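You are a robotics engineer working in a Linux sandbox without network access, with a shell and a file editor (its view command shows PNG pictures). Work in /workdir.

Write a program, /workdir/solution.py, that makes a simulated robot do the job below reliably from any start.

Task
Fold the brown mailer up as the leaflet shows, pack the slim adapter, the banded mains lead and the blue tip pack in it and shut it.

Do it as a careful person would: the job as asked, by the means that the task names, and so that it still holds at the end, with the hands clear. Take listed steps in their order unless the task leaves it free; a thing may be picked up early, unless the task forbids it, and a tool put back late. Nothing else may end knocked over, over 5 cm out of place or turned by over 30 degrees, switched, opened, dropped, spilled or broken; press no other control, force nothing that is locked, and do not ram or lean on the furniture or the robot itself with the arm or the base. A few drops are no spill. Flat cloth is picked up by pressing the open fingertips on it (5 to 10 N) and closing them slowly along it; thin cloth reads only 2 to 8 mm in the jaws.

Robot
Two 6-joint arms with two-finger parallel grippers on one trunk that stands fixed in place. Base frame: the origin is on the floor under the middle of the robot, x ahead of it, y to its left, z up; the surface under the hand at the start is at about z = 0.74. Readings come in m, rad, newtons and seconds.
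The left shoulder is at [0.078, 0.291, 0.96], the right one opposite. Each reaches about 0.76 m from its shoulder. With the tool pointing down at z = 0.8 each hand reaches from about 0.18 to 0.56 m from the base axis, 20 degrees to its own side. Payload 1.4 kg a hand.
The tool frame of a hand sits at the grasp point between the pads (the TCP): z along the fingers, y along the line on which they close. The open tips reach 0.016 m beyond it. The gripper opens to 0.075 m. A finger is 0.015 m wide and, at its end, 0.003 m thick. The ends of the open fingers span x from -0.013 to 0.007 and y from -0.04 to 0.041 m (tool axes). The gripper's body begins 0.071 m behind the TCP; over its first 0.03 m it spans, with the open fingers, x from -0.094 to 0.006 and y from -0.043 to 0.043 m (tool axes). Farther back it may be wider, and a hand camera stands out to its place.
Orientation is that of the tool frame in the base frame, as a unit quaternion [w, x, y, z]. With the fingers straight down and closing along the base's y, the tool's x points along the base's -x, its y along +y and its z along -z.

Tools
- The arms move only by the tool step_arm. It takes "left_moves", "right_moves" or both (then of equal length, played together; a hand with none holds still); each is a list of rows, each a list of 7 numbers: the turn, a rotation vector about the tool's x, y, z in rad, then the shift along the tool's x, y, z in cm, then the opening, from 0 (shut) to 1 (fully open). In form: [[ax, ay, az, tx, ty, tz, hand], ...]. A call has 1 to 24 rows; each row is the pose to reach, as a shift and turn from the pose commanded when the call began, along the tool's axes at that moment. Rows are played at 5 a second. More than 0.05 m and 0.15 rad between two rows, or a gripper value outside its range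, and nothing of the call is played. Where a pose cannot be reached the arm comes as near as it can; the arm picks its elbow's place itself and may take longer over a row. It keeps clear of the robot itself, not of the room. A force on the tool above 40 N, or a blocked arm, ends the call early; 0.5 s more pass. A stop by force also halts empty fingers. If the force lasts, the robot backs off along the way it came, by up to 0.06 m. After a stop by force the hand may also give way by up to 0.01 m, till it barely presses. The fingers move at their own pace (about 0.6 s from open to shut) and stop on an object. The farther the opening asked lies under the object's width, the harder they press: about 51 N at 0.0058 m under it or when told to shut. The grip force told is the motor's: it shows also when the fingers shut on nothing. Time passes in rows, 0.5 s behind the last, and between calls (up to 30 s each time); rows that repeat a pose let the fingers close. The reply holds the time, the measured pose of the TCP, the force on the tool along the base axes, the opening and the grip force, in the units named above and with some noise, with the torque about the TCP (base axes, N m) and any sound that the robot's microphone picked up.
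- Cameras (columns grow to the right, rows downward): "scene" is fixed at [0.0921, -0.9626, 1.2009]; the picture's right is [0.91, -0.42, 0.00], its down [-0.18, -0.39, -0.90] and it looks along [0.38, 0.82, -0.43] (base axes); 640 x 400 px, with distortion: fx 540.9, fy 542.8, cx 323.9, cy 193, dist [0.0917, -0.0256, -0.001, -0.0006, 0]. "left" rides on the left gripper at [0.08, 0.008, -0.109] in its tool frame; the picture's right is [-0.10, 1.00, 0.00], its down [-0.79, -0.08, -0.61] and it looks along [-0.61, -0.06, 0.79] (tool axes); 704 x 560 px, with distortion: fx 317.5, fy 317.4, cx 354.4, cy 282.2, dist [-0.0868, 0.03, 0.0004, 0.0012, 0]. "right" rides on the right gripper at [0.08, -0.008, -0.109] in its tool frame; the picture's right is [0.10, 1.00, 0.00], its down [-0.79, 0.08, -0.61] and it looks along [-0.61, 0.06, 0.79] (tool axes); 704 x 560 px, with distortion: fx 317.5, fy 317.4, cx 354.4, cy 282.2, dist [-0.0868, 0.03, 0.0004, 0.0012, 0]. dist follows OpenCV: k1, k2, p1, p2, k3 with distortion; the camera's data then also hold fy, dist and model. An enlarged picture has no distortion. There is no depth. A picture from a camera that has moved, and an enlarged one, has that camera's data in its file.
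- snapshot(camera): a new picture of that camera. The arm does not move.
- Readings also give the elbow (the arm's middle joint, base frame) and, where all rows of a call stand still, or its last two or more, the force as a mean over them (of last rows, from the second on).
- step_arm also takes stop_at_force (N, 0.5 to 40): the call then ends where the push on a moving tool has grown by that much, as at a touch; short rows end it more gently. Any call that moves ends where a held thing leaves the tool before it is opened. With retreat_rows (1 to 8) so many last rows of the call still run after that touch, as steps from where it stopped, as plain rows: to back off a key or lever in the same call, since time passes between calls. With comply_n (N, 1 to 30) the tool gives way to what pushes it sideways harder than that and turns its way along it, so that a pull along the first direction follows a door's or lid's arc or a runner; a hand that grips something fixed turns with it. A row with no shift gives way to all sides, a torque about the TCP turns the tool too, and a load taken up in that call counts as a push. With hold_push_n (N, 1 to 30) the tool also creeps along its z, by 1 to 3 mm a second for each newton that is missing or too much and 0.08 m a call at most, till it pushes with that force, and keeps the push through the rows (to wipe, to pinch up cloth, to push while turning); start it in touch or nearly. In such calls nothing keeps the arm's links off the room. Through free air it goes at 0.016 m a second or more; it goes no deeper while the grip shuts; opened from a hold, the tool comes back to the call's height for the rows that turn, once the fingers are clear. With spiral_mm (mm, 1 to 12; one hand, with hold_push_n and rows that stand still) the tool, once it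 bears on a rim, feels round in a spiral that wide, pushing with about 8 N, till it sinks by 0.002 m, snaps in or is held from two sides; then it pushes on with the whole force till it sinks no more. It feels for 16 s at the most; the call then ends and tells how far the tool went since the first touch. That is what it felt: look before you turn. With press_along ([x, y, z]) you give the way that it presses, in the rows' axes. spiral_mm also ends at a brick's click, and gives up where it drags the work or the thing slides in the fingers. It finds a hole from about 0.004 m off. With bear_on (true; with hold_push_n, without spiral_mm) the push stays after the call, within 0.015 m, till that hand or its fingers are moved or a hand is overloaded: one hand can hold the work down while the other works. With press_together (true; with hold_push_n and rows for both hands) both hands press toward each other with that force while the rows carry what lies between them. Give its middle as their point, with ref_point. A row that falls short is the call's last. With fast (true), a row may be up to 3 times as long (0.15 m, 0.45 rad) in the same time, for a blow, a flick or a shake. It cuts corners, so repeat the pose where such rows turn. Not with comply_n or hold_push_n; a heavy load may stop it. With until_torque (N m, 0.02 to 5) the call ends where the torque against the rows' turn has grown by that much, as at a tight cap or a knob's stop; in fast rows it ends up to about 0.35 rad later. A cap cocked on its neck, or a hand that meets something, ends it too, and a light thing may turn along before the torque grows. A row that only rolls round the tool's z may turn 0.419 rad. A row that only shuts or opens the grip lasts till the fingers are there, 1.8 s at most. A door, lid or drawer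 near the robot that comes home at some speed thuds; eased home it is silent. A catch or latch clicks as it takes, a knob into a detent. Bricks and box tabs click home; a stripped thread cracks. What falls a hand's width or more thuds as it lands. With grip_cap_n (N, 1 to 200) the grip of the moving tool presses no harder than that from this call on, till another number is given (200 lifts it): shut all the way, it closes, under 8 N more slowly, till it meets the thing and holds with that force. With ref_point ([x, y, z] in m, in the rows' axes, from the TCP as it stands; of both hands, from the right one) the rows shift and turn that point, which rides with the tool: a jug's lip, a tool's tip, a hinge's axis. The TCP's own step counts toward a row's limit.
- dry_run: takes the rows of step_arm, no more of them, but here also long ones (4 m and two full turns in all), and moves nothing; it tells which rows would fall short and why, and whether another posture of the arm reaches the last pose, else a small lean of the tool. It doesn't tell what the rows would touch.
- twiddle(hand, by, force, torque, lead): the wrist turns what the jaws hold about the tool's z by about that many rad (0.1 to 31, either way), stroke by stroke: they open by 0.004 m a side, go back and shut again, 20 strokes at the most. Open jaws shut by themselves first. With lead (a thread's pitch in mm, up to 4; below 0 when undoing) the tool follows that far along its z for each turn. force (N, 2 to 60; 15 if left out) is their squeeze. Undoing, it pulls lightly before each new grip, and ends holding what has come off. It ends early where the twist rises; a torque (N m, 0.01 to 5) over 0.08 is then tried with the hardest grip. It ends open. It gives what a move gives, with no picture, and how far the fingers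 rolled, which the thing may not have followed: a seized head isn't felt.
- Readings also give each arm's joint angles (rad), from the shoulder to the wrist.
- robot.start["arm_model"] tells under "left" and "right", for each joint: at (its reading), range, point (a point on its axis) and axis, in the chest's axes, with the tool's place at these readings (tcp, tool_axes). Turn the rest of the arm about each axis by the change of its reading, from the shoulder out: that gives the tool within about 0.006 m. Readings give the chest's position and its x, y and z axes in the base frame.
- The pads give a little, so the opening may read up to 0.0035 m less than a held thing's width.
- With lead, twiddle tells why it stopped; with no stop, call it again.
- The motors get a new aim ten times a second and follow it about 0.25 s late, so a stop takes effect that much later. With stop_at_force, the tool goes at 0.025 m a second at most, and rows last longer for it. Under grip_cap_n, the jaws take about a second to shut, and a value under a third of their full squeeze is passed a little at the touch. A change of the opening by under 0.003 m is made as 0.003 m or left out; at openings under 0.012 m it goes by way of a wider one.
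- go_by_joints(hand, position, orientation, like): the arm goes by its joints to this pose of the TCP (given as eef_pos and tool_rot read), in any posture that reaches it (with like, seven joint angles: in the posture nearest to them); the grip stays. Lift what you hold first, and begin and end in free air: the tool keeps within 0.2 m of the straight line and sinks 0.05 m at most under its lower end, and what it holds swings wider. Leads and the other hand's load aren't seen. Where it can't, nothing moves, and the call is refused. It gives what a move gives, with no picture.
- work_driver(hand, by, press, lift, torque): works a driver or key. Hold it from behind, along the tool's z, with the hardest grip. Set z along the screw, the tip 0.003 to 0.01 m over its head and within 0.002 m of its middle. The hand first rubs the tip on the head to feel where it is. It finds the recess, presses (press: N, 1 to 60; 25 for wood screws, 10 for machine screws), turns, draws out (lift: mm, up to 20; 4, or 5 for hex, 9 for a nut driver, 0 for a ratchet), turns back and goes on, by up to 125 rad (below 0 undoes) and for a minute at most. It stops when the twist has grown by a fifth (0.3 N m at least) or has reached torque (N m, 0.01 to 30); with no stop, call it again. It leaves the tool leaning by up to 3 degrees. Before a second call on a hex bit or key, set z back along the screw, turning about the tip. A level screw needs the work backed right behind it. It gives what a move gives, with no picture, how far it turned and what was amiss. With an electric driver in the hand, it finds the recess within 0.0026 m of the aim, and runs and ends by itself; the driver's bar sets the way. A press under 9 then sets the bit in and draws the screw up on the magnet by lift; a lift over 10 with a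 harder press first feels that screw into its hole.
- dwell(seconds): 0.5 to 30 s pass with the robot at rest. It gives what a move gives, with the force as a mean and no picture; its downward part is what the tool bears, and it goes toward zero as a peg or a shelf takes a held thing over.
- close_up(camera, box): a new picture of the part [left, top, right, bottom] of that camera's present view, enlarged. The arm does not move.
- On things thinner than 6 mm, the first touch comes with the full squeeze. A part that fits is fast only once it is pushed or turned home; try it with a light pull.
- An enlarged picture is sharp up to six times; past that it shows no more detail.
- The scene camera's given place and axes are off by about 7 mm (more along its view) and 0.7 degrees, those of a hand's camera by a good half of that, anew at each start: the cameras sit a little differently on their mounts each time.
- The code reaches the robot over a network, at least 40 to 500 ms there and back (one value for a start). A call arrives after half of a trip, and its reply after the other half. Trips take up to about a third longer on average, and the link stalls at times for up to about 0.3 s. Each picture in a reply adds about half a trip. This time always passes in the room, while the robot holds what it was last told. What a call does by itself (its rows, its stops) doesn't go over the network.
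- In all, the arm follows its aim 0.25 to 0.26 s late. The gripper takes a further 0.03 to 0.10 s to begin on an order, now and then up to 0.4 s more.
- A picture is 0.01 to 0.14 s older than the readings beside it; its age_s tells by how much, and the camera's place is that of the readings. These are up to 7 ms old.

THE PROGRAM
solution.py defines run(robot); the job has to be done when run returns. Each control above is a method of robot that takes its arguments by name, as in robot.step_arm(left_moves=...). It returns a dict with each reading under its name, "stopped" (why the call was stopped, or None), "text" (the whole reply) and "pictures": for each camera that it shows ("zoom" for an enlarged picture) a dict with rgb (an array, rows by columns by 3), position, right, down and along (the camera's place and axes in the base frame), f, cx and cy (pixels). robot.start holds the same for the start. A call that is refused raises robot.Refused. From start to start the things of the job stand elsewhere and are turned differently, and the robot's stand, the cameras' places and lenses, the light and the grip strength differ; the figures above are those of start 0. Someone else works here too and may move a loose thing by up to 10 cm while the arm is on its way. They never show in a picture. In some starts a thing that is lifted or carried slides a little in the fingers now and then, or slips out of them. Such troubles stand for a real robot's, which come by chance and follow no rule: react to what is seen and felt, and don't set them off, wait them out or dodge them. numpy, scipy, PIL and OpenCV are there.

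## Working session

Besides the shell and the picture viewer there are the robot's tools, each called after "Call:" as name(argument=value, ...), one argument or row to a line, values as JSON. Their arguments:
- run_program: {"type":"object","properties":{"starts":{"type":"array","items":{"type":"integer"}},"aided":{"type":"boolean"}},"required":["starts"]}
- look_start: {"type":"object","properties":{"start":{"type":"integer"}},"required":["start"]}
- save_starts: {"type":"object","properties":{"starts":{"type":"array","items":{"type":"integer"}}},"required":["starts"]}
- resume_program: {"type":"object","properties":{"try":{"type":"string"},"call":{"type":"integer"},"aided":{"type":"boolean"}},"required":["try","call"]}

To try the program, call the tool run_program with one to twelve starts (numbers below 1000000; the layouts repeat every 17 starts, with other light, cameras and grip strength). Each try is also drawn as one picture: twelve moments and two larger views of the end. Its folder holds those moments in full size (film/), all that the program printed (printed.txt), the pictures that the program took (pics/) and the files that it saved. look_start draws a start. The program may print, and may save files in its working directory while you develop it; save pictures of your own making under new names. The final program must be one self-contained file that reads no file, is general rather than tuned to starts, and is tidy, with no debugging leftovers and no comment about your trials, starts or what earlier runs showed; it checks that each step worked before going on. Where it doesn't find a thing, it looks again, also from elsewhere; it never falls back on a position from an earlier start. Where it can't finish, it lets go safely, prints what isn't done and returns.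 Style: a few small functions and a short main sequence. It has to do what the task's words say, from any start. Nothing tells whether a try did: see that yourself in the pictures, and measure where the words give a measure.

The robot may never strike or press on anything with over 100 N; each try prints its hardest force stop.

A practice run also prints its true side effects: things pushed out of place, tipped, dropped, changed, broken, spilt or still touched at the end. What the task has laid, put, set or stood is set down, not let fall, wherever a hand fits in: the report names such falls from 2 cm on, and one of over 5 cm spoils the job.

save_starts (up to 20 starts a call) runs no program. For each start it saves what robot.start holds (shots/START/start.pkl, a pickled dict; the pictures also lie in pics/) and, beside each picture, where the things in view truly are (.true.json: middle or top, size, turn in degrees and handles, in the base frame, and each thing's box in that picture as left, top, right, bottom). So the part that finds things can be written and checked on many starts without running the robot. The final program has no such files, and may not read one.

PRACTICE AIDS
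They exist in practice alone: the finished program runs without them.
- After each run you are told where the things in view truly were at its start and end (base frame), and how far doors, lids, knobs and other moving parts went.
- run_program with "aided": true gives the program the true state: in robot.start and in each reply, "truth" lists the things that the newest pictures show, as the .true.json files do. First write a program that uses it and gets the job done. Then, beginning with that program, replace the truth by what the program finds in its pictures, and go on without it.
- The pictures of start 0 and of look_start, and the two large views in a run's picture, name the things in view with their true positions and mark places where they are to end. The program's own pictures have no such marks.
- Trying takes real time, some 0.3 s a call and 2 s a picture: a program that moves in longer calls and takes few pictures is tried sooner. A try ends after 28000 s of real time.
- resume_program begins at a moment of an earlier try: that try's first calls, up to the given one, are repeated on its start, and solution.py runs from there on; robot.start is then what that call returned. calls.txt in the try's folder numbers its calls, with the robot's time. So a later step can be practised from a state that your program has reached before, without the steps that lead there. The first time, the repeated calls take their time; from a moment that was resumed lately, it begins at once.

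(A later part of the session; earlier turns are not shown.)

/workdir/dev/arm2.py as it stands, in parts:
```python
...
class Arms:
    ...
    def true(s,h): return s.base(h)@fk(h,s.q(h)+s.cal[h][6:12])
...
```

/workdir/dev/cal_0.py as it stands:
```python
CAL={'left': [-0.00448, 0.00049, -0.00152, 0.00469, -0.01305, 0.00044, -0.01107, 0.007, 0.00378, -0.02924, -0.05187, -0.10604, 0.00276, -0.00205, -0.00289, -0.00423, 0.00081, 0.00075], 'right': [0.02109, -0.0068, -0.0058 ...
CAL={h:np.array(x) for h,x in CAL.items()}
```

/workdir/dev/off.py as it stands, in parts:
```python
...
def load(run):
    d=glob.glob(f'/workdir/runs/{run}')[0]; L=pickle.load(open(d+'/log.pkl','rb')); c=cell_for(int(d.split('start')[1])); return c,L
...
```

```bash
cd /workdir; cat src/e_fold.py src/g_lid.py src/z_cell.py
```

```text
# ---------------------------------------------------------------- folding

def rest_pose(hand):
    return hand.at(170, -40, 170, aim(-75, 12, 15))


def rest(*hands):
    move(*(hand.to(rest_pose(hand), grip=OPEN, push=0) for hand in hands), pace=BRISK)


def press(hand, x, y, tool, force):
    """Hold the card down with shut fingers."""
    hand.go(hand.at(x, y, 17, tool), pace=BRISK, hold=0)
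    hand.go(hand.at(x, y, 1, tool), pace=6, hold=0)
    hand.go(push=-force * Z, least=3, hold=0)


def lift(hand, height):
    hand.go(push=0, relax=True, least=2, hold=0)
    hand.go(frame(height * Z) @ hand.goal(), hold=0)


def brace(helper, hold, push, share=.7):
    """The holding hand's leg: it takes up what the other hand pushes sideways."""
    return helper.to(push=hold + share * np.array([push[0], -push[1], 0, 0, 0, 0]))


def prise(hand, edge, inward, tool, rise, weight=16, squeeze=5.5, ahead=0):
    """Give a flat panel its first bend: pinch its edge off the table and roll over the fingertip that stands on it."""
    inward = np.array([*inward, 0.])
    finger = FINGER * np.sign(tool[:, 1] @ inward)
    x, y = edge + (OPEN - 3) * inward[:2]

    def stand(z, tilt):
        return hand.at(x, y, z, turn(np.cross(Z, inward), tilt) @ tool, finger)

    force = ahead * inward - weight * Z
    hand.go(stand(40, -3), stand(14, -3), grip=OPEN, pace=BRISK, hold=0)
    hand.go(stand(0, -3), pace=6)
    hand.go(push=np.r_[force, np.cross(finger * tool[:, 1], force)], least=3, hold=0)
    hand.go(stand(0, -2), grip=0, squeeze=squeeze, least=4, hold=2)
    hand.go(stand(0, rise), pace=(20, 3.4))
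    hand.go(grip=OPEN, push=0, least=2, hold=0)
    hand.go(stand(25, rise), stand(70, 0), pace=BRISK, hold=0)


def prise_flap(hand):
    prise(hand, (244.3, 0), (-1, 0), aim(-90, 0, 10), 40)


def prise_back_ear(hand):
    prise(hand, (160, 90), (-1, 0), aim(-90, 0, 26), 34)


def prise_front(hand):
    prise(hand, (60, -132), (0, 1), aim(0, 8, 0), 33, weight=20, squeeze=8.5, ahead=3)


def sweep(hand, hinge, outward, tool, finger, upto, force, hold, radius=50, stride=15, inward=2.5, slide=45):
    """Swing a panel up round its hinge with a fingertip under it, pushing harder wherever it stalls."""
    outward, angle = np.array(outward, float), None
    for _ in range(20):
        tip, before = hand.where(finger), angle
        out, up = (tip[:2] - hinge) @ outward, tip[2] - 1.5
        angle, reach = np.degrees(np.arctan2(up, out)), np.hypot(out, up)
        if angle > upto - 4:
            return
        if before is not None and angle < before + .6 * stride:
            force += 1
        pull, reach = (inward, reach) if angle < slide else (0, max(radius, reach - 4))
        cos, sin = polar(min(angle + stride, upto))
        push = np.r_[-outward * (force * sin + pull * cos), force * cos - pull * sin]
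        move(hand.to(hand.at(*(hinge + outward * reach * cos), 1.5 + reach * sin, tool, finger), push=push),
             brace(hand.other, hold, push), pace=12)
    raise Trouble('a panel would not swing up')


def raise_front(hand):
    """Fold the front wall right over, so that it springs back to upright."""
    helper, tool, holder = hand.other, aim(0, 22, 22), aim(-90, 25, 0)

    def under(out, z):
        return hand.at(40, -64 - out, z, tool, FINGER)

    def round_hinge(angle, radius):
        out, up = polar(angle, radius)
        return hand.at(48, -64 - out, 1.5 + up, aim(0, 22, 15))

    move(hand.to(under(78, 60), grip=OPEN), helper.to(helper.at(45, 16, 70, holder), grip=0),
         squeeze=200, pace=BRISK, hold=0)
    press(helper, 35, 10, holder, 22)
    hold = helper.order.push
    hand.go(under(76, 30), under(73, 6), pace=12)
    hand.go(under(63, 6), push=2 * Y, pace=8)
    sweep(hand, (40, -64), (0, -1), tool, FINGER, 120, 4, hold)
    hand.go(round_hinge(135, 50), grip=0, pace=12)
    move(hand.to(round_hinge(150, 50), push=(0, 2, -5)), helper.to(push=hold), pace=12)
    hand.go(round_hinge(168, 50), push=-7 * Z, pace=10)
    hand.go(*(round_hinge(angle, 52) for angle in (150, 120, 90, 70)), round_hinge(75, 90), push=0)
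    lift(helper, 100)


def fold_front_ear(hand):
    """Sweep a front ear round until it lies against the front wall and pinch it there; it springs back square."""
    helper, holder = hand.other, aim(-90, 12, 3)

    def behind(x, y, z, grip):
        return hand.at(x, y, z, aim(0, 28, 10), -grip / 2)

    move(hand.to(behind(140, -112, 95, 0), behind(140, -112, 24, 0), grip=0),
         helper.to(helper.at(40, -45, 100, holder), helper.at(40, -50, 20, holder), grip=0), pace=BRISK, hold=0)
    press(helper, 40, -55.5, holder, 18)
    for x, y, grip in (140, -85, 0), (142, -62, 30), (132, -38, 60), (106, -24, 75), (85, -26, 75), (68, -36, 75):
        hand.go(behind(x, y, 24, grip), grip=grip, pace=12)
        if hand.where(-grip / 2)[0] > x + 25:
            raise Trouble('a front ear jammed')
    hand.go(hand.at(62, -48, 26, aim(0, 28, 0), -FINGER / 2), grip=FINGER, hold=2)
    hand.go(hand.at(62, -63, 26, aim(0, 28, 0)), grip=0, squeeze=15, hold=3)
    hand.go(grip=45, hold=2)
    hand.go(behind(72, -34, 24, OPEN), behind(88, -26, 24, OPEN), behind(118, -26, 24, OPEN), grip=OPEN, hold=0)
    hand.go(behind(135, -26, 100, OPEN), pace=BRISK, hold=0)
    lift(helper, 100)


def fold_back_ear(hand):
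    """Fold a back ear over while the back wall still lies flat; it springs back to upright."""
    helper, tool, holder = hand.other, aim(-80, 35, 33), aim(-90, 20, 10)

    def beside(x, z):
        return hand.at(x, 88, z, tool)

    move(hand.to(beside(168, 100), beside(168, 60), grip=0),
         helper.to(helper.at(60, 40, 120, holder), helper.at(30, 98, 60, holder), grip=0),
         squeeze=200, pace=BRISK, hold=0)
    press(helper, 30, 98, holder, 16)
    hold = helper.order.push
    hand.go(beside(172, 15), hold=0)
    hand.go(beside(170, -6), pace=7)
    z = hand.where()[2] + 2.5
    hand.go(beside(170, z), beside(165, z), beside(152, z), push=-X, pace=8)
    sweep(hand, (100, 88), (1, 0), tool, 0, 150, 2, hold, radius=42, stride=22, inward=1, slide=30)
    move(hand.to(beside(58, 13), push=-3 * Z), helper.to(push=hold), pace=10)
    hand.go(beside(70, 35), beside(100, 45), beside(115, 45), beside(125, 100), push=0)
    lift(helper, 100)


def raise_back(hand):
    """Lift the back wall by one ear and then the other; this hand stays on, holding the wall up and the floor down."""
    helper = hand.other

    def ear(who, wall, lean, y=102, z=38, inward=0):
        along, up = polar(wall)
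        return who.at(99, 64 + (y - 64) * along - z * up, 1.5 + (y - 64) * up + z * along, aim(-90, inward, lean))

    move(helper.to(ear(helper, 0, 14, z=85), grip=41), hand.to(hand.at(120, 10, 110, aim(-90, 10, 5)), grip=41),
         pace=BRISK, hold=0)
    helper.go(ear(helper, 0, 8), pace=12)
    helper.go(grip=0, squeeze=200, hold=4)
    helper.go(push=-5 * Z, least=2, hold=0)
    helper.go(*(ear(helper, wall, wall + 8) for wall in (15, 30, 45)), push=(0, 0, -6, 280), pace=(20, 4))
    hand.go(ear(hand, 45, 0, 110, 78), pace=BRISK, hold=0)
    hand.go(ear(hand, 45, -1), pace=12)
    hand.go(grip=0, hold=4)
    move(helper.to(push=0), hand.to(push=(0, 0, -6, 280)), least=2, hold=0)
    helper.go(grip=FINGER, hold=2)
    helper.go(ear(helper, 45, 50, z=80), helper.at(150, -10, 120, aim(-90, 20, 25)), pace=BRISK, hold=0)
    hand.go(*(ear(hand, wall, wall - 46) for wall in (60, 75, 90)), push=(0, 0, -8, 280), pace=(20, 4))
    hand.go(ear(hand, 90, 44, inward=5), push=(0, 0, -14, 100), least=3)


def right_front(hand):
    """Push the front wall a little past upright, so that its ears lie flat on the floor."""
    tool = aim(0, 25, 15)
    hand.go(hand.at(90, -100, 110, tool), hand.at(70, -100, 50, tool), grip=0, pace=BRISK, hold=0)
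    hand.go(hand.at(70, -64, 50, tool), push=1.5 * Y, pace=10)
    hand.go(hand.at(70, -100, 50, tool), hand.at(110, -90, 120, tool), push=0, hold=0)


def roll_wall(hand, weight):
    """Raise a side flap, fork its inner wall over the ears and down, and squeeze the two walls together."""
    helper = hand.other

    def flap(x, z, lean, finger=0, back=24):
        return hand.at(x, -12, z, aim(-90, lean, back), finger)

    def work(pose, push, grip=None, **how):
        push = np.array([push[0], 0, push[1]])
        move(hand.to(pose, grip=grip, push=push), brace(helper, hold, push, 1.1), **how)

    move(hand.to(flap(200, 110, 30), flap(258, 50, 55, back=10), grip=0),
         helper.to(push=np.r_[0, 0, -weight, helper.order.push[3:]]), pace=BRISK, hold=0)
    hold = helper.order.push
    hand.go(flap(256, 15, 55, back=10), flap(250, 7, 55, back=10), pace=12)
    work(flap(228, 8, 55, back=10), (-.5, .7), pace=8)
    for angle, radius, back in (20, 122, 12), (42, 116, 16), (62, 112, 20), (78, 112, 24):
        out, up = polar(angle, radius)
        work(flap(103 + out, up, 55, back=back), polar(angle + 90, 1.6), pace=12)
    hand.go(flap(122, 114, 60, FINGER), grip=OPEN, ramp=True, pace=8)
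    for x, force in (140, -2), (122, -3), (107, -3.5):
        work(flap(x, 50, 60, -FINGER), (force, 0), pace=12)
    for lean, grip, z, push in ((55, 50, 56, (-3, -2)), (48, 30, 60, (-3, -5)), (38, 19, 61, (-3, -8)),
                                (22, 17, 55, (-2, -10)), (10, 17, 44, (-1, -10)), (2, 19, 26, (-1, -6))):
        work(flap(105, z, lean, -grip / 2), push, grip, ramp=True, squeeze=200, pace=(8, 4.6), least=3)
    work(flap(100, 20, 0), (0, -3), 0, squeeze=200, least=2, hold=4)


def click_wall(hand):
    """Tip the rolled wall inward, so that its tabs drop into their slots."""
    hand.go(push=-8 * Z, grip=0, squeeze=20, least=2, hold=0)
    for lean in 8, 15:
        hand.go(hand.at(100 + polar(lean, 25)[1], -12, 19, aim(-90, -lean, 24)), hold=2)
    hand.go(hand.at(100, -12, 22, aim(-90, 0, 24)), push=0, least=2, hold=0)
    hand.go(grip=FINGER, hold=2)


def hold_wall(hand):
    """Hold the mailer down by a rolled side wall."""
    hand.go(hand.at(100, -5, 25, aim(-90, 0, 24)), hold=0)
    hand.go(grip=0, squeeze=200, hold=3)
    hand.go(push=-10 * Z, least=2, hold=0)


def let_go_ear(hand):
    hand.go(push=0, least=2, hold=0)
    hand.go(grip=FINGER, hold=2)
    hand.go(hand.at(105, 0, 95, aim(-90, 5, 40)), hand.at(150, -12, 125, aim(-90, 20, 24)), pace=BRISK)


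def let_go_wall(hand):
    hand.go(push=0, least=2, hold=0)
    hand.go(grip=FINGER, hold=2)
    hand.go(hand.at(100, -12, 100, aim(-90, 0, 24)), pace=BRISK, hold=0)
    rest(hand)


# ---------------------------------------------------------------- the lid

def on_lid(panel, x, y, z=1.5, **angles):
    """Where a point of the flat blank lies when the back wall stands, with the lid's creases at these angles."""
    return carry(panel_poses({'back': 90, **angles})[panel], (x, y, z))


def astride(hand, panel, x, y, slant, **angles):
    """The pose that holds a panel of the lid at this point, the fingers lying along it at a slant."""
    along = np.array([*-polar(slant)[::-1], 0])
    tool = panel_poses({'back': 90, **angles})[panel][:3, :3] @ np.stack([np.cross(Z, along), Z, along], 1)
    return hand.at(*on_lid(panel, x, y, **angles), tool)


def bend_wings(*hands):
    """Take both wings and bend them in as far as the hands can."""
    def wing(hand, angle, x=125):
        return astride(hand, 'right wing', x, 200 + .55 * (x - 125), 60, **{'right wing': angle})

    move(*(h.to(h.at(210, 0, 185, aim(0, 50, 10)), wing(h, 5, 185), grip=52) for h in hands), pace=BRISK, hold=0)
    move(*(h.to(wing(h, 5)) for h in hands), pace=12)
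    move(*(h.to(grip=0) for h in hands), squeeze=200, hold=3)
    move(*(h.to(*(wing(h, angle) for angle in (20, 35, 50, 65)), push=(0, 0, -2, 0, 0, -160)) for h in hands), hold=0)
    for hand in hands:
        hand.go(*(wing(hand, angle) for angle in (80, 96, 112)))
        hand.go(*(wing(hand, angle) for angle in (96, 80, 62)), push=0, pace=(20, 8), hold=0)
    move(*(h.to(grip=30) for h in hands), hold=2)
    move(*(h.to(wing(h, 62, 175), h.at(165, 15, 170, aim(-45, 55, 20))) for h in hands), pace=BRISK, hold=0)


def crease_wings(*hands):
    """Push both wings over onto the lid and pinch them there; they spring back square."""
    def jaws(x, ahead, grip, push=None, **how):
        move(*(h.to(h.at(x, 62.5 - ahead, 142.5, aim(0, 55, 0), grip / 2), grip=grip, push=push) for h in hands),
             ramp=True, **how)

    jaws(160, 33, 60, pace=BRISK, hold=0)
    jaws(122, 33, 55, pace=12)
    for x, ahead, grip, force in (100, 37, 52, 2), (85, 36, 44, 3.5), (66, 30, 35, 3), (64, 12, 16, 1):
        jaws(x, ahead, grip, -force * X, pace=8, least=3)
    move(*(h.to(h.at(64, 61, 142.5, aim(0, 55, 0)), grip=0, push=0) for h in hands), squeeze=25, hold=4)
    jaws(66, 36, 44, squeeze=200, least=3, hold=0)
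    jaws(125, 40, 55, pace=15, hold=0)
    move(*(h.to(h.at(190, 0, 170, aim(-30, 40, 15))) for h in hands), pace=BRISK, hold=0)


def bend_tuck(hand):
    """Take the tuck from above and bend it forward."""
    def tuck(angle, y=288):
        return astride(hand, 'tuck', 30, y, 28, tuck=angle)

    hand.go(hand.at(170, -40, 220, aim(-45, 15, 22)), hand.at(70, 10, 290, aim(0, 25, 20)), tuck(10, 330),
            grip=OPEN, pace=BRISK, hold=0)
    hand.go(tuck(10), pace=12)
    hand.go(grip=0, squeeze=200, hold=3)
    hand.go(tuck(30), tuck(50), tuck(74), push=(0, 0, -4, 120), pace=(20, 4.6))
    hand.go(tuck(38), push=0, hold=0)
    hand.go(grip=FINGER, hold=2)
    hand.go(tuck(38, 335), hand.at(190, -20, 230, aim(-10, 30, 30)), pace=BRISK, hold=0)


def lower_lid(hand):
    """Draw the lid down by its tuck, fold the tuck under and slip it in behind the front wall."""
    helper, stop = hand.other, aim(-75, 52, -12)

    def on_tuck(lid, tuck, back, grip, off=0):
        return hand.at(*on_lid('tuck', 15, 298, off, lid=lid, tuck=tuck), aim(0, 20, back), grip / 2)

    def draw(lid, tuck, back, grip, push):
        move(hand.to(on_tuck(lid, tuck, back, grip), grip=grip, push=(0, *push)),
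             helper.to(push=-max(0, push[0] - 2) * Y), ramp=True, pace=8)

    move(hand.to(hand.at(130, 0, 265, aim(0, 25, 18)), on_tuck(0, 35, 16, 0, -22), grip=0), helper.to(grip=0),
         pace=BRISK, hold=0)
    hand.go(on_tuck(0, 35, 16, 0, -5), pace=10)
    for step in (8, 46, 12, 0, (-1, -1.5)), (25, 48, 10, 0, (-.5, -2)), (45, 52, 10, OPEN, (0, -2)):
        draw(*step)
    helper.go(helper.at(160, 55, 125, aim(-60, 45, 5)), helper.at(100, 84, 85, aim(-75, 52, -5)),
              helper.at(-5, 84, 35, stop), pace=BRISK, hold=0)
    helper.go(helper.at(-5, 69, 25, stop), pace=10)
    for step in (50, 70, 10, OPEN, (3, -3)), (52, 90, 15, OPEN, (4, -3)), (54, 106, 15, OPEN, (4, -3)):
        draw(*step)
    for y, z, back, push in (-53, 92, 6, (3, -3)), (-54, 88, 0, (1, -6)), (-62, 84, 0, (0, -7)):
        move(hand.to(hand.at(15, y, z, aim(0, 20, back), FINGER), push=(0, *push)), helper.to(push=0), pace=8)
    hand.go(hand.at(15, -66, 150, aim(0, 20, 0), FINGER), push=0, pace=10)
    helper.go(helper.at(-5, 84, 35, stop), helper.at(100, 84, 95, aim(-75, 52, -5)),
              helper.at(160, 55, 125, aim(-60, 45, 5)), pace=BRISK, hold=0)


def press_lid(hand):
    """Press the lid home."""
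    tool = aim(0, 20, 10)
    hand.go(hand.at(25, -30, 135, tool), grip=0, pace=BRISK, hold=2)
    for y, z, force in (-34, 98, 2), (-38, 85, 3), (-40, 75, 4), (-40, 70, 6), (-40, 70, 12):
        hand.go(hand.at(25, y, z, tool), push=-force * Z, pace=8)
    hand.go(push=-2 * Z, least=3)
    hand.go(hand.at(25, -40, 120, tool), push=0, pace=8)


# ---------------------------------------------------------------- the job

class Cell:
    """The robot with its two hands, and what is known of the mailer."""

    def __init__(self, robot):
        self.robot, self.reply, self.mailer = robot, robot.start, Mailer()
        self.left, self.right = Hand(self, 'left'), Hand(self, 'right')
        self.hands = self.left, self.right

    def call(self, control, **arguments):
        try:
            reply = getattr(self.robot, control)(**arguments)
        except self.robot.Refused as refusal:
            raise Trouble(str(refusal))
        if 'left_eef_pos' in reply:
            self.reply = reply
        return reply
```

```bash
cd /workdir; ls dev runs | head -150; cat dev/off.py dev/sweep.py dev/t14.py dev/show.py; cat solution.py | tail -60
```

```text
dev:
a.txt
arm1.py
arm2.py
b.txt
base0.py
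base1.py
cal0.pkl
cal0.py
cal1.py
cal2.py
cal_0.py
cam.py
exp.py
fake.py
fit0.py
fr.py
geo.py
kfit.py
kin0.py
lay.py
mean.npy
mk.sh
mont.py
off.py
pnp.py
show.py
showmean.py
sw2.py
sweep.py
t1.py
t10.py
t11.py
t12.py
t13.py
t14.py
t2.py
t3.py
t4.py
t5.py
t6.py
t7.py
t8.py
t9.py
tops.py

runs:
002_start0
003_start0
004_start0
005_start0
006_start0
007_start0
008_start0
009_start0
010_start0
011_start0
012_start0
013_start0
014_start0
015_start0
016_start0
017_start0
018_start0
019_start0
020_start0
021_start0
022_start0
023_start0
024_start0
025_start0
026_start0
027_start0
028_start0
029_start0
030_start0
030_start12
030_start7
031_start0
032_start0
033_start0
034_start0
035_start0
036_start0
037_start0
038_start0
039_start0
040_start0
041_start0
042_start0
043_start0
044_start0
045_start0
046_start0
047_start0
048_start0
049_start0
050_start0
051_start0
052_start0
053_start0
054_start0
055_start0
056_start0
057_start0
058_start0
059_start0
060_start0
061_start0
062_start0
063_start0
064_start0
065_start0
066_start0
067_start0
068_start0
069_start0
070_start0
071_start0
072_start0
073_start0
074_start0
075_start0
076_start0
077_start10
077_start15
077_start3
077_start8
"""offline helpers: load the program's parts and logged pictures"""
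import sys,glob,pickle,time,numpy as np
from show import grid
np.set_printoptions(precision=2,suppress=True,linewidth=200)
exec(''.join(open(f).read() for f in sorted(glob.glob('/workdir/src/[a-z]_*.py'))))
class FakeRobot:
    Refused=RuntimeError
    def __init__(s,start): s.start=start
def cell_for(start):
    f=f'/workdir/shots/{start}/start.pkl'
    return Cell(FakeRobot(pickle.load(open(f if glob.glob(f) else '/workdir/shots/0/start.pkl','rb'))))
def pic(c,e):
    h=getattr(c,e['hand']); c.reply=dict(c.reply,**{h.name+'_gripper_width':e.get('width',75)/1000}); p=Picture(h,e['shot']); p.joints=e['q']; p.tag=e['tag']; p.truth=e.get('truth'); return p
def load(run):
    d=glob.glob(f'/workdir/runs/{run}')[0]; L=pickle.load(open(d+'/log.pkl','rb')); c=cell_for(int(d.split('start')[1])); return c,L
def true_pose(truth):
    T={t['name']:t for t in truth}; m=T['brown mailer']; yaw=m['yaw']; a,b='brown mailer left outer wall','brown mailer right outer wall'
    return on_table(*(1000*np.array(m['centre'][:2])),yaw)
def xyyaw(T): return np.r_[T[:2,3],np.degrees(np.arctan2(T[1,0],T[0,0]))]
def draw(p,camera,angles):
    im=p.shot['rgb'].copy(); im=cv2.resize(im,None,fx=2,fy=2,interpolation=cv2.INTER_CUBIC)
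    for u,v in outline(p,camera,angles)[2]: cv2.circle(im,(int(2*u+1),int(2*v+1)),2,(0,255,0),-1)
    cs,_=cv2.findContours(p.clear.astype(np.uint8),cv2.RETR_LIST,cv2.CHAIN_APPROX_SIMPLE); cv2.drawContours(im,[2*c for c in cs],-1,(255,0,0),1)
    return im[:820]
"""offline: play the choreography on a perfect robot, check joints / gaps / leaflet"""
import sys,glob,numpy as np
import geo, base1
src=''.join(open(f'/workdir/src/{f}.py').read() for f in ['a_base','b_arm','c_card','e_fold','g_lid'])
exec(src)
def Q(R): q=Rotation.from_matrix(R).as_quat(); return [q[3],*q[:3]]
class Cell:
    def __init__(s,x0,y0,yaw=-90):
        s.mailer=Mailer(); s.mailer.pose=on_table(x0,y0,yaw); s.reply={}; s.rec=[]; s.tag=''; s.calls=0; s.rows=0
        for n,sg in(('left',1),('right',-1)): s.put(n,frame((300,150*sg,1000),DOWN))
        s.left,s.right=Hand(s,'left'),Hand(s,'right')
    def put(s,n,T): T=T@inv(TIP); s.reply.update({n+'_eef_pos':T[:3,3]/1000,n+'_tool_rot':Q(T[:3,:3]),n+'_gripper_width':.003})
    def call(s,name,**k): s.calls+=1; s.rows+=max(len(v) for v in k.values() if isinstance(v,list)); return dict(stopped=None,text='')
_move,_st=move,stations
def stations(legs,pace,least):
    rows=_st(legs,pace,least); c=legs[0].hand.cell
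    for r in rows:
        d={h.name:(h.goal(),h.opening) for h in(c.left,c.right)}; d.update({l.hand.name:(p,l.grip) for l,p in zip(legs,r)}); c.rec.append((c.tag,d))
    return rows
def move(*legs,**k):
    _move(*legs,**k)
    for l in legs: l.hand.cell.put(l.hand.name,l.hand.goal())
def play(c):
    L,R=c.left,c.right
    def S(f,*a,r=True):
        c.tag=f.__name__+':'+''.join(h.name[0] for h in a if isinstance(h,Hand)); f(*a)
        if r: c.tag+='>rest'; rest(L,R)
    S(rest,L,R)
    for h in(R,L): S(prise_flap,h); S(prise_back_ear,h)
    S(prise_front,R); S(raise_front,R)
    for h in(R,L): S(fold_front_ear,h)
    for h in(R,L): S(fold_back_ear,h)
    S(raise_back,L,r=False); S(right_front,R,r=False); S(roll_wall,R,20,r=False); S(click_wall,R,r=False); S(hold_wall,R,r=False); S(let_go_ear,L,r=False); S(roll_wall,L,16,r=False); S(let_go_wall,R,r=False); S(click_wall,L,r=False); S(let_go_wall,L)
    S(bend_wings,L,R); S(crease_wings,L,R); S(bend_tuck,R); S(lower_lid,R); S(press_lid,R)
def M(T): T=T@inv(TIP); T=T.copy(); T[:3,3]/=1000; return T
def leaf(x,y): return [np.array([[x+dx,y+dy,.74+dz] for dx,dz in((0,0),(.14,.265),(.18,0)) for dy in(0,-.4)])]
if __name__=='__main__':
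  for x0,y0 in eval(sys.argv[1]):
    c=Cell(x0,y0)
    try: play(c)
    except Trouble as e: print('TROUBLE',c.tag,e)
    print('==',x0,y0,'calls',c.calls,'rows',c.rows); out={}
    for tag,d in c.rec:
        A={h:geo.arm_parts(h,M(T),g/75) for h,(T,g) in d.items()}; o=out.setdefault(tag,dict(m=(9,''),arm=1,plate=1,leaf=1))
        for h in d:
            q=base1.ik(h,M(d[h][0])); q=LOW if q is None else q; mm=np.minimum(q-LOW,HIGH-q); o['m']=min(o['m'],(base1.margin(h,M(d[h][0])),h[0]+str(mm.argmin()+1))); o['plate']=min(o['plate'],geo.gap(A[h][:-1],geo.PLATE)[0])
        o['arm']=min(o['arm'],geo.gap(A['left'],A['right'])[0]); o['leaf']=min(o['leaf'],geo.gap(A['right'],leaf(.453,-.149))[0])
    for t,o in out.items():
        s=(f" m{o['m'][0]:.2f}{o['m'][1]}" if o['m'][0]<.2 else '')+''.join(f" {k}{o[k]*1000:.0f}" for k,l in(('arm',.035),('plate',.015),('leaf',.025)) if o[k]<l)
        if s: print('  ',t,s)
from off import *
ims=[]
for run in ['077_start3','077_start8','077_start10','077_start15']:
    c,L=load(run); P=[pic(c,e) for e in L][:10]
    for p,e in zip(P,L): p.joints=p.joints-FLEX*gravity_load(p.hand.side,p.joints)-(BACKLASH*e['order']['travel'] if 'order' in e else 0)
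    t=time.time(); S=sight_all(P,find_blank(P)); m=calibrate(c,[S]); print(run,len(S),round(m,2),xyyaw(c.mailer.pose)-xyyaw(true_pose(L[0]['truth'])),round(time.time()-t,1),[round(table_level(p)) for p in P])
    for p in P: p.clear=p.unhidden()
    b=bare_table(P); rgb=np.nanmedian([np.where(p.from_above(p.clear,0)[...,None]>.9,p.from_above(p.shot['rgb'],0),np.nan) for p in P],0)
    rgb=np.nan_to_num(rgb).astype(np.uint8); r2=rgb.copy(); r2[b]=(0,160,0); ims+=[rgb[::-1,::-1],r2[::-1,::-1]]
grid(ims,2,800)
import sys,pickle,glob,numpy as np,cv2
from PIL import Image
def grid(ims,cols,w,labels=None):
    out=[]
    for i,m in enumerate(ims):
        m=cv2.resize(np.ascontiguousarray(m),(w,int(m.shape[0]*w/m.shape[1])),interpolation=cv2.INTER_AREA)
        if labels: cv2.putText(m,str(labels[i]),(4,16),0,.5,(255,255,0),1)
        out.append(m)
    H=max(m.shape[0] for m in out); out=[np.pad(m,((0,H-m.shape[0]),(0,0),(0,0))) for m in out]; out+=[0*out[0]]*(-len(out)%cols)
    Image.fromarray(np.vstack([np.hstack(out[i:i+cols]) for i in range(0,len(out),cols)])).save('/workdir/pics/a.png')
if __name__=='__main__':
    L=pickle.load(open(glob.glob(f'/workdir/runs/{sys.argv[1]}/log.pkl')[0],'rb')); L=eval('L'+sys.argv[4]) if len(sys.argv)>4 else L
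    grid([e['shot']['rgb'] for e in L],int(sys.argv[2]),int(sys.argv[3]),[f"{e['tag']} {e['hand']}" for e in L])
        for name, (parent, x, corners) in sides.items():
            panels[f'{side} {name}'] = Panel(parent if parent in panels else f'{side} {parent}', (sign * x, 0),
                                             (0, -sign), corners if sign > 0 else mirrored(corners))
    return panels


PANELS = blank_panels()


def panel_poses(angles):
    """Each panel's pose in the mailer's frame, with the creases at these angles."""
    poses = {None: np.eye(4)}
    for name, panel in PANELS.items():
        hinge = frame((*panel.hinge, CARD / 2))
        poses[name] = poses[panel.parent] @ hinge @ frame(rotation=turn((*panel.axis, 0), angles.get(name, 0))) @ inv(hinge)
    return poses


class Mailer:
    """Where the mailer stands and how far each crease is folded."""

    def __init__(self):
        self.pose = on_table(385, 0, -90)
        self.angles = dict.fromkeys(list(PANELS)[1:], 0.)


# ---------------------------------------------------------------- the job

class Cell:
    """The robot with its two hands, and what is known of the mailer."""

    def __init__(self, robot):
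        self.robot, self.reply, self.mailer = robot, robot.start, Mailer()
        self.left, self.right = Hand(self, 'left'), Hand(self, 'right')
        self.hands = self.left, self.right

    def call(self, control, **arguments):
        try:
            reply = getattr(self.robot, control)(**arguments)
        except self.robot.Refused as refusal:
            raise Trouble(str(refusal))
        if 'left_eef_pos' in reply:
            self.reply = reply
        return reply

import pickle
def run(robot):
    c=Cell(robot); log=[]
    def snap(tag):
        for h in c.hands:
            r=c.call('snapshot',camera=h.name); log.append(dict(tag=tag,hand=h.name,shot=r['pictures'][h.name],q=h.joints(),order=h.order._asdict(),truth=r.get('truth')))
    def say(t): print(t,round(c.reply['t'],1),*[np.round(1000*(h.joints()-h.order.goal)).astype(int) for h in c.hands],*[np.round((h.pose()-h.goal())[:3,3],1) for h in c.hands])
    for h in c.hands: log.append(dict(tag='start',hand=h.name,shot=robot.start['pictures'][h.name],q=h.joints(),truth=robot.start.get('truth')))
    for i,v in enumerate([(150,-20,220,aim(-90,5,15)),(330,-40,220,aim(-85,10,0)),(340,20,220,aim(-90,5,25)),(240,0,200,aim(-20,20,5)),(170,-40,170,aim(-75,12,15)),(150,20,110,aim(-90,0,10)),(130,-60,110,aim(0,25,15)),(150,0,160,aim(0,50,0)),(200,-10,100,aim(-90,45,20)),(160,40,120,aim(-90,-5,30))]):
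        move(*(h.to(h.at(*v)) for h in c.hands),pace=BRISK,hold=2); say(i)
        if i==0:
            for h in c.hands: h.anchor()
            say('anchor')
        snap(i)
    pickle.dump(log,open('log.pkl','wb'))
```

```bash
cd /workdir; grep -n "def pack" -A45 dev/exp.py | head -90; cat dev/mk.sh; python3 -c "
import json
print(json.dumps(json.load(open('shots/3/pics/000_scene.true.json')))[:3500])" ; ls shots/3/pics
```

```text
201:def pack(A,h,n,c,yaw,x,y,off,b=15,z=9):
202-    L,W,H=ITEMS[n]; G=lambda F,up:F@pose([0,-off/1000,(z+up)/1000],aim(-90,0,b))@pose([0,0,-.014])
203-    Fs=[pose([*c[:2],.74],Rz(yaw+a)) for a in(90,-90)]; F=max(Fs,key=lambda F:min(margin(h,G(F,0)),margin(h,G(F,110))))
204-    print(n,[margin(h,G(F,0)) for F in Fs],margin(h,G(F,110)))
205-    A.move({h:G(F,110)},grip={h:1},hold=0,**FAST); A.move({h:G(F,0)},step=.015); A.move({},grip={h:0},grip_cap_n=25,hold=6); print(A.r[h+'_gripper_width'],A.r[h+'_gripper_force'])
206-    P=B@pose([x/1000,y/1000,.003])
207-    A.move({h:[G(F,110),G(P@pose([0,-.01,0]),105),G(P,70)]},**FAST); print(itempose(A,n)); A.move({h:G(P,0)},step=.012); rp(A,'down',h)
208-    A.move({},grip={h:(W+7)/75},hold=3); A.move({h:[G(P,25),G(P@pose([0,-.01,0]),100)]}); t=itempose(A,n)
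209-    if t: print((inv(B)@[*t[0],1])[:3]*1000,t[1:]); rp(A,'off',h)
210-
211-def hinge(p,axis,deg): o=pose(np.array([*p,1.5])/1000); return o@pose(R=rv(np.radians(deg)*np.array([*axis,0.])))@inv(o)
212-def lidT(lid,Bw=90): return hinge((0,64),(1,0),Bw)@hinge((0,132),(1,0),lid)
213-def tuckT(lid,t): return lidT(lid)@hinge((0,256),(1,0),t)
214-def wingT(lid,w): return lidT(lid)@hinge((91.9,0),(0,-1),w)
215-def pt(T,x,y,z=1.5): return 1000*(T@[x/1000,y/1000,z/1000,1])[:3]
216-def on(h,T,x,y,lam):
217-    l=np.radians(lam); d=np.array([-np.sin(l),-np.cos(l),0]); R=np.stack([np.cross([0,0,1],d),[0,0,1],d],1)
218-    return at(h,*pt(T,x,y),T[:3,:3]@R)
219-def tuckfold(A,h):
220-    G=lambda t,y=288:on(h,tuckT(0,t),30,y,28)
221-    A.move({h:[at(h,170,-40,220,aim(-45,15,22)),at(h,70,10,290,aim(0,25,20)),G(10,330)]},grip={h:1},hold=0,**FAST); A.move({h:G(10)},step=.012); rp(A,'tuck',h)
222-    A.move({},grip={h:0},grip_cap_n=200,hold=3); rp(A,'grip',h)
223-    A.move({h:[G(30),G(50),G(74)]},force={h:np.r_[0,0,-4,fB(.12,0,0)]},turn=.08); rp(A,'t72',h)
224-    A.move({h:G(38)},force={h:Z3},hold=0); A.move({},grip={h:.5},hold=2)
225-    A.move({h:[G(38,335),at(h,190,-20,230,aim(-10,30,30))]},hold=0,**FAST); rp(A,'off',h)
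226-def wings(A,lam=60,top=112):
227-    G=lambda h,w,x=125:on(h,wingT(0,w),x,200+(x-125)*.55,lam); HH=lambda f:{h:f(h) for h in SIDE}
228-    A.move(HH(lambda h:[at(h,210,0,185,aim(0,50,10)),G(h,5,185)]),grip=HH(lambda h:.7),hold=0,**FAST); A.move(HH(lambda h:G(h,5)),step=.012); rp(A,'wing',L_,R_)
229-    A.move({},grip=HH(lambda h:0),grip_cap_n=200,hold=3); rp(A,'grip',L_,R_); print([A.r[h+'_gripper_width'] for h in SIDE])
230-    M=lambda h,m:np.r_[0,0,-2,0,0,m*SIDE[h]]
231-    A.move(HH(lambda h:[G(h,w) for w in(20,35,50,65)]),force=HH(lambda h:M(h,.16)),turn=.1,hold=0); rp(A,'w65',L_,R_)
232-    for h in SIDE:
233-        A.move({h:[G(h,w) for w in(80,96,top)]},turn=.1); rp(A,'top',h); A.move({h:[G(h,w) for w in(96,80,62)]},force={h:Z3},turn=.14,hold=0)
234-    A.move({},grip=HH(lambda h:.4),hold=2)
235-    A.move(HH(lambda h:[G(h,62,175),at(h,165,15,170,aim(-45,55,20))]),hold=0,**FAST); rp(A,'off',L_,R_)
236-def die(A,u=205):
237-    HH=lambda f:{h:f(h) for h in SIDE}; o=aim(0,55,0)
238-    def D(x,v,gap,**k):
239-        A.move(HH(lambda h:at(h,x,62.5-v,u-62.5,o,gap/2)),grip=HH(lambda h:gap/75),ramp=True,**k); rp(A,f'x{x}v{v}',(L_,gap/2),(R_,gap/2))
240-    F=lambda x:dict(force=HH(lambda h:fH(h,x,0,0)),step=.008)
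241-    D(160,33,60,hold=0,**FAST); D(122,33,55,step=.012); D(100,37,52,**F(-2)); D(85,36,44,**F(-3.5)); D(66,30,35,**F(-3)); D(64,12,16,**F(-1),least=3)
242-    A.move(HH(lambda h:at(h,64,61,u-62.5,o)),grip=HH(lambda h:0),force=HH(lambda h:Z3),grip_cap_n=25,hold=4); rp(A,'pinch',L_,R_); print([A.r[h+'_gripper_width'] for h in SIDE])
243-    look(A,'die',at=(0,0,100),w=150)
244-    D(66,36,44,grip_cap_n=200,least=3,hold=0); D(125,40,55,step=.015,hold=0); A.move(HH(lambda h:at(h,190,0,170,aim(-30,40,15))),hold=0,**FAST); rp(A,'off',L_,R_); look(A,'die',at=(0,0,100),w=150)
245-def shut(A,h,g,x=15,s=42):
246-    o=aim(-75,52,-12)
#!/bin/bash
# usage: mk.sh [run call]
cd /workdir
( cat dev/base1.py dev/arm2.py dev/cal_0.py
if [ -n "$1" ]; then python3 -c "
import pickle,glob
st=pickle.load(open(glob.glob('runs/$1*/states.pkl')[0],'rb'))[$2]
print('STATE=pickle.loads(%r)'%pickle.dumps(st))"; else echo STATE=None; fi
cat dev/exp.py - ) > solution.py
{"time_s": 0.0, "things": [{"name": "brown mailer", "centre": [0.364, 0.133, 0.741], "size": [0.206, 0.128, 0.003], "yaw": -55.0, "tilt": 0, "foot_top_z": [0.74, 0.743], "box": [239, 181, 351, 224]}, {"name": "slim adapter", "centre": [0.296, 0.535, 0.753], "size": [0.104, 0.048, 0.026], "yaw": -3.0, "tilt": 0, "foot_top_z": [0.74, 0.766], "box": [206, 138, 247, 155]}, {"name": "brown mailer inside", "top": [0.368, 0.135, 0.743], "size": [0.162, 0.101], "yaw": -55.0}, {"name": "banded mains lead", "centre": [0.319, 0.426, 0.749], "size": [0.1, 0.032, 0.018], "yaw": 30.0, "tilt": 0, "foot_top_z": [0.74, 0.758], "box": [228, 151, 259, 166]}, {"name": "blue tip pack", "centre": [0.304, -0.165, 0.749], "size": [0.055, 0.04, 0.018], "yaw": 117.0, "tilt": 0, "foot_top_z": [0.74, 0.758], "box": [296, 255, 336, 284]}, {"name": "brown mailer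 front wall", "centre": [0.284, 0.077, 0.741], "moves": "turns", "axis": [-0.57, 0.82, 0.0], "pivot": [0.312, 0.096, 0.741], "now": 0.0, "shut_open": [90.0, 0.0], "box": [219, 200, 316, 236]}, {"name": "brown mailer right front ear", "centre": [0.358, -0.028, 0.741], "handles": [[0.375, -0.045, 0.741]], "moves": "turns", "axis": [-0.82, -0.57, 0.0], "pivot": [0.34, -0.006, 0.741], "now": -0.0, "shut_open": [90.0, 0.0], "box": [295, 223, 340, 241]}, {"name": "brown mailer left back ear", "centre": [0.371, 0.294, 0.741], "handles": [[0.354, 0.31, 0.741]], "moves": "turns", "axis": [0.82, 0.57, 0.0], "pivot": [0.389, 0.271, 0.741], "now": 0.0, "shut_open": [90.0, 0.0], "box": [260, 171, 295, 181]}, {"name": "brown mailer left lid wing", "centre": [0.458, 0.34, 0.741], "handles": [[0.454, 0.369, 0.741]], "moves": "turns", "axis": [0.82, 0.57, 0.0], "pivot": [0.471, 0.318, 0.741], "now": 0.0, "shut_open": [90.0, 0.0], "box": [292, 158, 324, 174]}, {"name": "brown mailer left inner wall", "centre": [0.244, 0.307, 0.741], "handles": [[0.229, 0.328, 0.741]], "moves": "turns", "axis": [0.82, 0.57, 0.0], "pivot": [0.263, 0.279, 0.741], "now": 0.0, "shut_open": [90.0, 0.0], "box": [205, 170, 251, 192]}, {"name": "brown mailer left wall top", "centre": [0.265, 0.276, 0.741], "moves": "turns", "axis": [0.82, 0.57, 0.0], "pivot": [0.267, 0.273, 0.741], "now": 0.0, "shut_open": [90.0, 0.0], "box": [215, 176, 254, 193]}, {"name": "brown mailer left outer wall", "centre": [0.286, 0.246, 0.741], "moves": "turns", "axis": [0.82, 0.57, 0.0], "pivot": [0.306, 0.218, 0.741], "now": 0.0, "shut_open": [90.0, 0.0], "box": [216, 176, 276, 200]}, {"name": "brown mailer right outer wall", "centre": [0.443, 0.02, 0.741], "moves": "turns", "axis": [-0.82, -0.57, 0.0], "pivot": [0.423, 0.048, 0.741],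 "now": 0.0, "shut_open": [90.0, 0.0], "box": [317, 201, 380, 233]}, {"name": "brown mailer left front ear", "centre": [0.212, 0.183, 0.741], "handles": [[0.202, 0.205, 0.741]], "moves": "turns", "axis": [0.82, 0.57, 0.0], "pivot": [0.226, 0.159, 0.741], "now": -0.0, "shut_open": [90.0, 0.0], "box": [213, 195, 239, 210]}, {"name": "brown mailer right wall top", "centre": [0.464, -0.011, 0.741], "moves": "turns", "axis": [-0.82, -0.57, 0.0], "pivot": [0.462, -0.008, 0.741], "now": 0.0, "shut_open": [90.0, 0.0], "box": [348, 209, 381, 233]}, {"name": "tape measure", "centre": [0.395, 0.625, 0.773], "size": [0.072, 0.032, 0.067], "yaw": -20.0, "tilt": 1, "foot_top_z": [0.74, 0.807], "box": [240, 115, 266, 139]}]}
000_left.json
000_left.png
000_left.true.json
000_right.json
000_right.png
000_right.true.json
000_scene.json
000_scene.png
000_scene.true.json
```

```bash
cd /workdir; cat dev/lay.py; python3 - <<'E'
import json,glob
for s in range(17):
    T={}
    for f in glob.glob(f'shots/{s}/pics/*.true.json'):
        for t in json.load(open(f))['things']: T[t['name']]=t
    o=[]
    for n,t in T.items():
        if 'centre' in t and (n=='brown mailer' or not n.startswith('brown')): o.append(f"{n.split()[-1][:7]}({t['centre'][0]*1000:.0f},{t['centre'][1]*1000:.0f},{t.get('yaw',0):.0f})")
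    print(s,' '.join(sorted(o)))
E
```

```text
from fit0 import *
import geo
ims=[]
for s in range(17):
    im=np.full((330,400,3),235,np.uint8); th=truth(s); B=blank_pose(s)
    w=lambda P:np.round(np.c_[200-np.asarray(P)[:,1]*330,310-np.asarray(P)[:,0]*330]).astype(np.int32)
    o=outline(HALF); O=np.c_[o,0*o[:,0]]
    cv2.fillPoly(im,[w(geo.tf(B,O))],(220,170,110))
    cv2.polylines(im,[w(geo.tf(pose([.385,.02,0],Rz(-90)),O))],True,(0,150,0))
    for n,t in th.items():
        if n.startswith('brown mailer') or 'size' not in t: continue
        a,b=np.array(t['size'][:2])/2; P=geo.tf(pose([*t['centre']],Rz(t.get('yaw',0))),np.array([[a,b,0],[-a,b,0],[-a,-b,0],[a,-b,0]]))
        cv2.fillPoly(im,[w(P)],(40,80,220) if 'blue' in n else (20,20,20) if n in('slim adapter','banded mains lead') else (200,60,60))
    cv2.putText(im,str(s),(5,20),0,.6,(0,0,0)); cv2.line(im,(0,310-62),(400,310-62),(150,150,150)); im[0]=im[:,0]=0
    ims.append(im)
ims+=[ims[0]*0]*3
Image.fromarray(np.vstack([np.hstack(ims[i:i+4]) for i in range(0,20,4)])).save('../pics/a.png'); print(list(th))
0 adapter(411,278,-7) lead(544,354,-165) mailer(366,-27,-78) pack(369,-336,-59)
1 adapter(378,418,-177) lead(322,277,-10) mailer(286,-53,-58) pack(323,-346,-148)
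2 adapter(247,276,60) lead(398,320,82) mailer(336,-9,-95) pack(345,-441,60)
3 adapter(296,535,-3) lead(319,426,30) mailer(364,133,-55) measure(395,625,-20) pack(304,-165,117)
4 adapter(328,297,65) lead(544,308,-49) mailer(407,-23,-67) pack(474,-341,-38)
5 adapter(343,263,-17) lead(522,371,173) mailer(426,-10,-45) pack(390,-286,1)
6 adapter(328,338,-179) lead(469,285,-68) mailer(293,21,-98) pack(294,-350,-120)
7 adapter(368,275,-109) lead(486,251,69) mailer(348,-80,-88) pack(344,-424,-116)
8 adapter(454,442,-30) lead(571,463,120) mailer(428,160,-78) pack(370,-227,23)
9 adapter(370,348,-65) lead(645,92,14) mailer(352,-76,-104) pack(432,-449,-12)
10 adapter(318,469,101) lead(508,243,123) mailer(269,52,-103) pack(320,-291,89)
11 adapter(465,253,-102) lead(601,313,-100) mailer(439,-39,-54) pack(418,-324,-166)
12 adapter(405,388,-8) lead(444,283,-155) mailer(410,-18,-91) pack(465,-458,119)
13 adapter(301,319,126) lead(508,231,143) mailer(297,-24,-91) pack(233,-379,-117)
14 adapter(333,317,-158) lead(585,225,165) mailer(412,2,-98) pack(345,-379,79)
15 adapter(307,480,-176) lead(466,464,108) mailer(364,130,-119) pack(368,-137,19)
16 adapter(406,391,133) lead(566,180,-178) mailer(239,24,-89) pack(362,-246,77)
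```

View /workdir/start0/pics/000_scene.png

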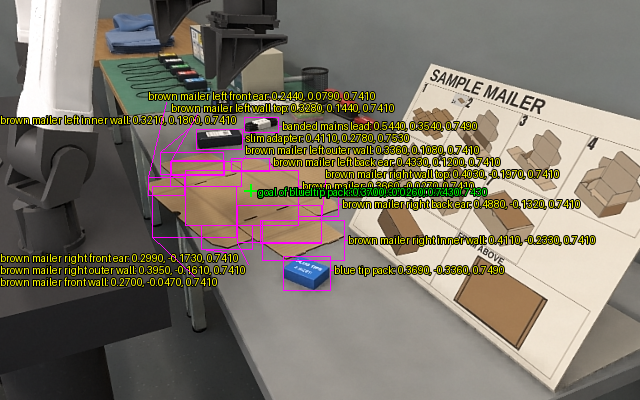

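```bash
cd /workdir/dev; python3 lay.py
```

```text
['brown mailer', 'slim adapter', 'brown mailer inside', 'banded mains lead', 'blue tip pack', 'brown mailer left back ear', 'brown mailer right outer wall', 'brown mailer left wall top', 'brown mailer left inner wall', 'brown mailer left lid wing', 'brown mailer left outer wall', 'brown mailer right wall top', 'brown mailer right back ear', 'brown mailer right inner wall', 'brown mailer right front ear', 'brown mailer back wall']
```

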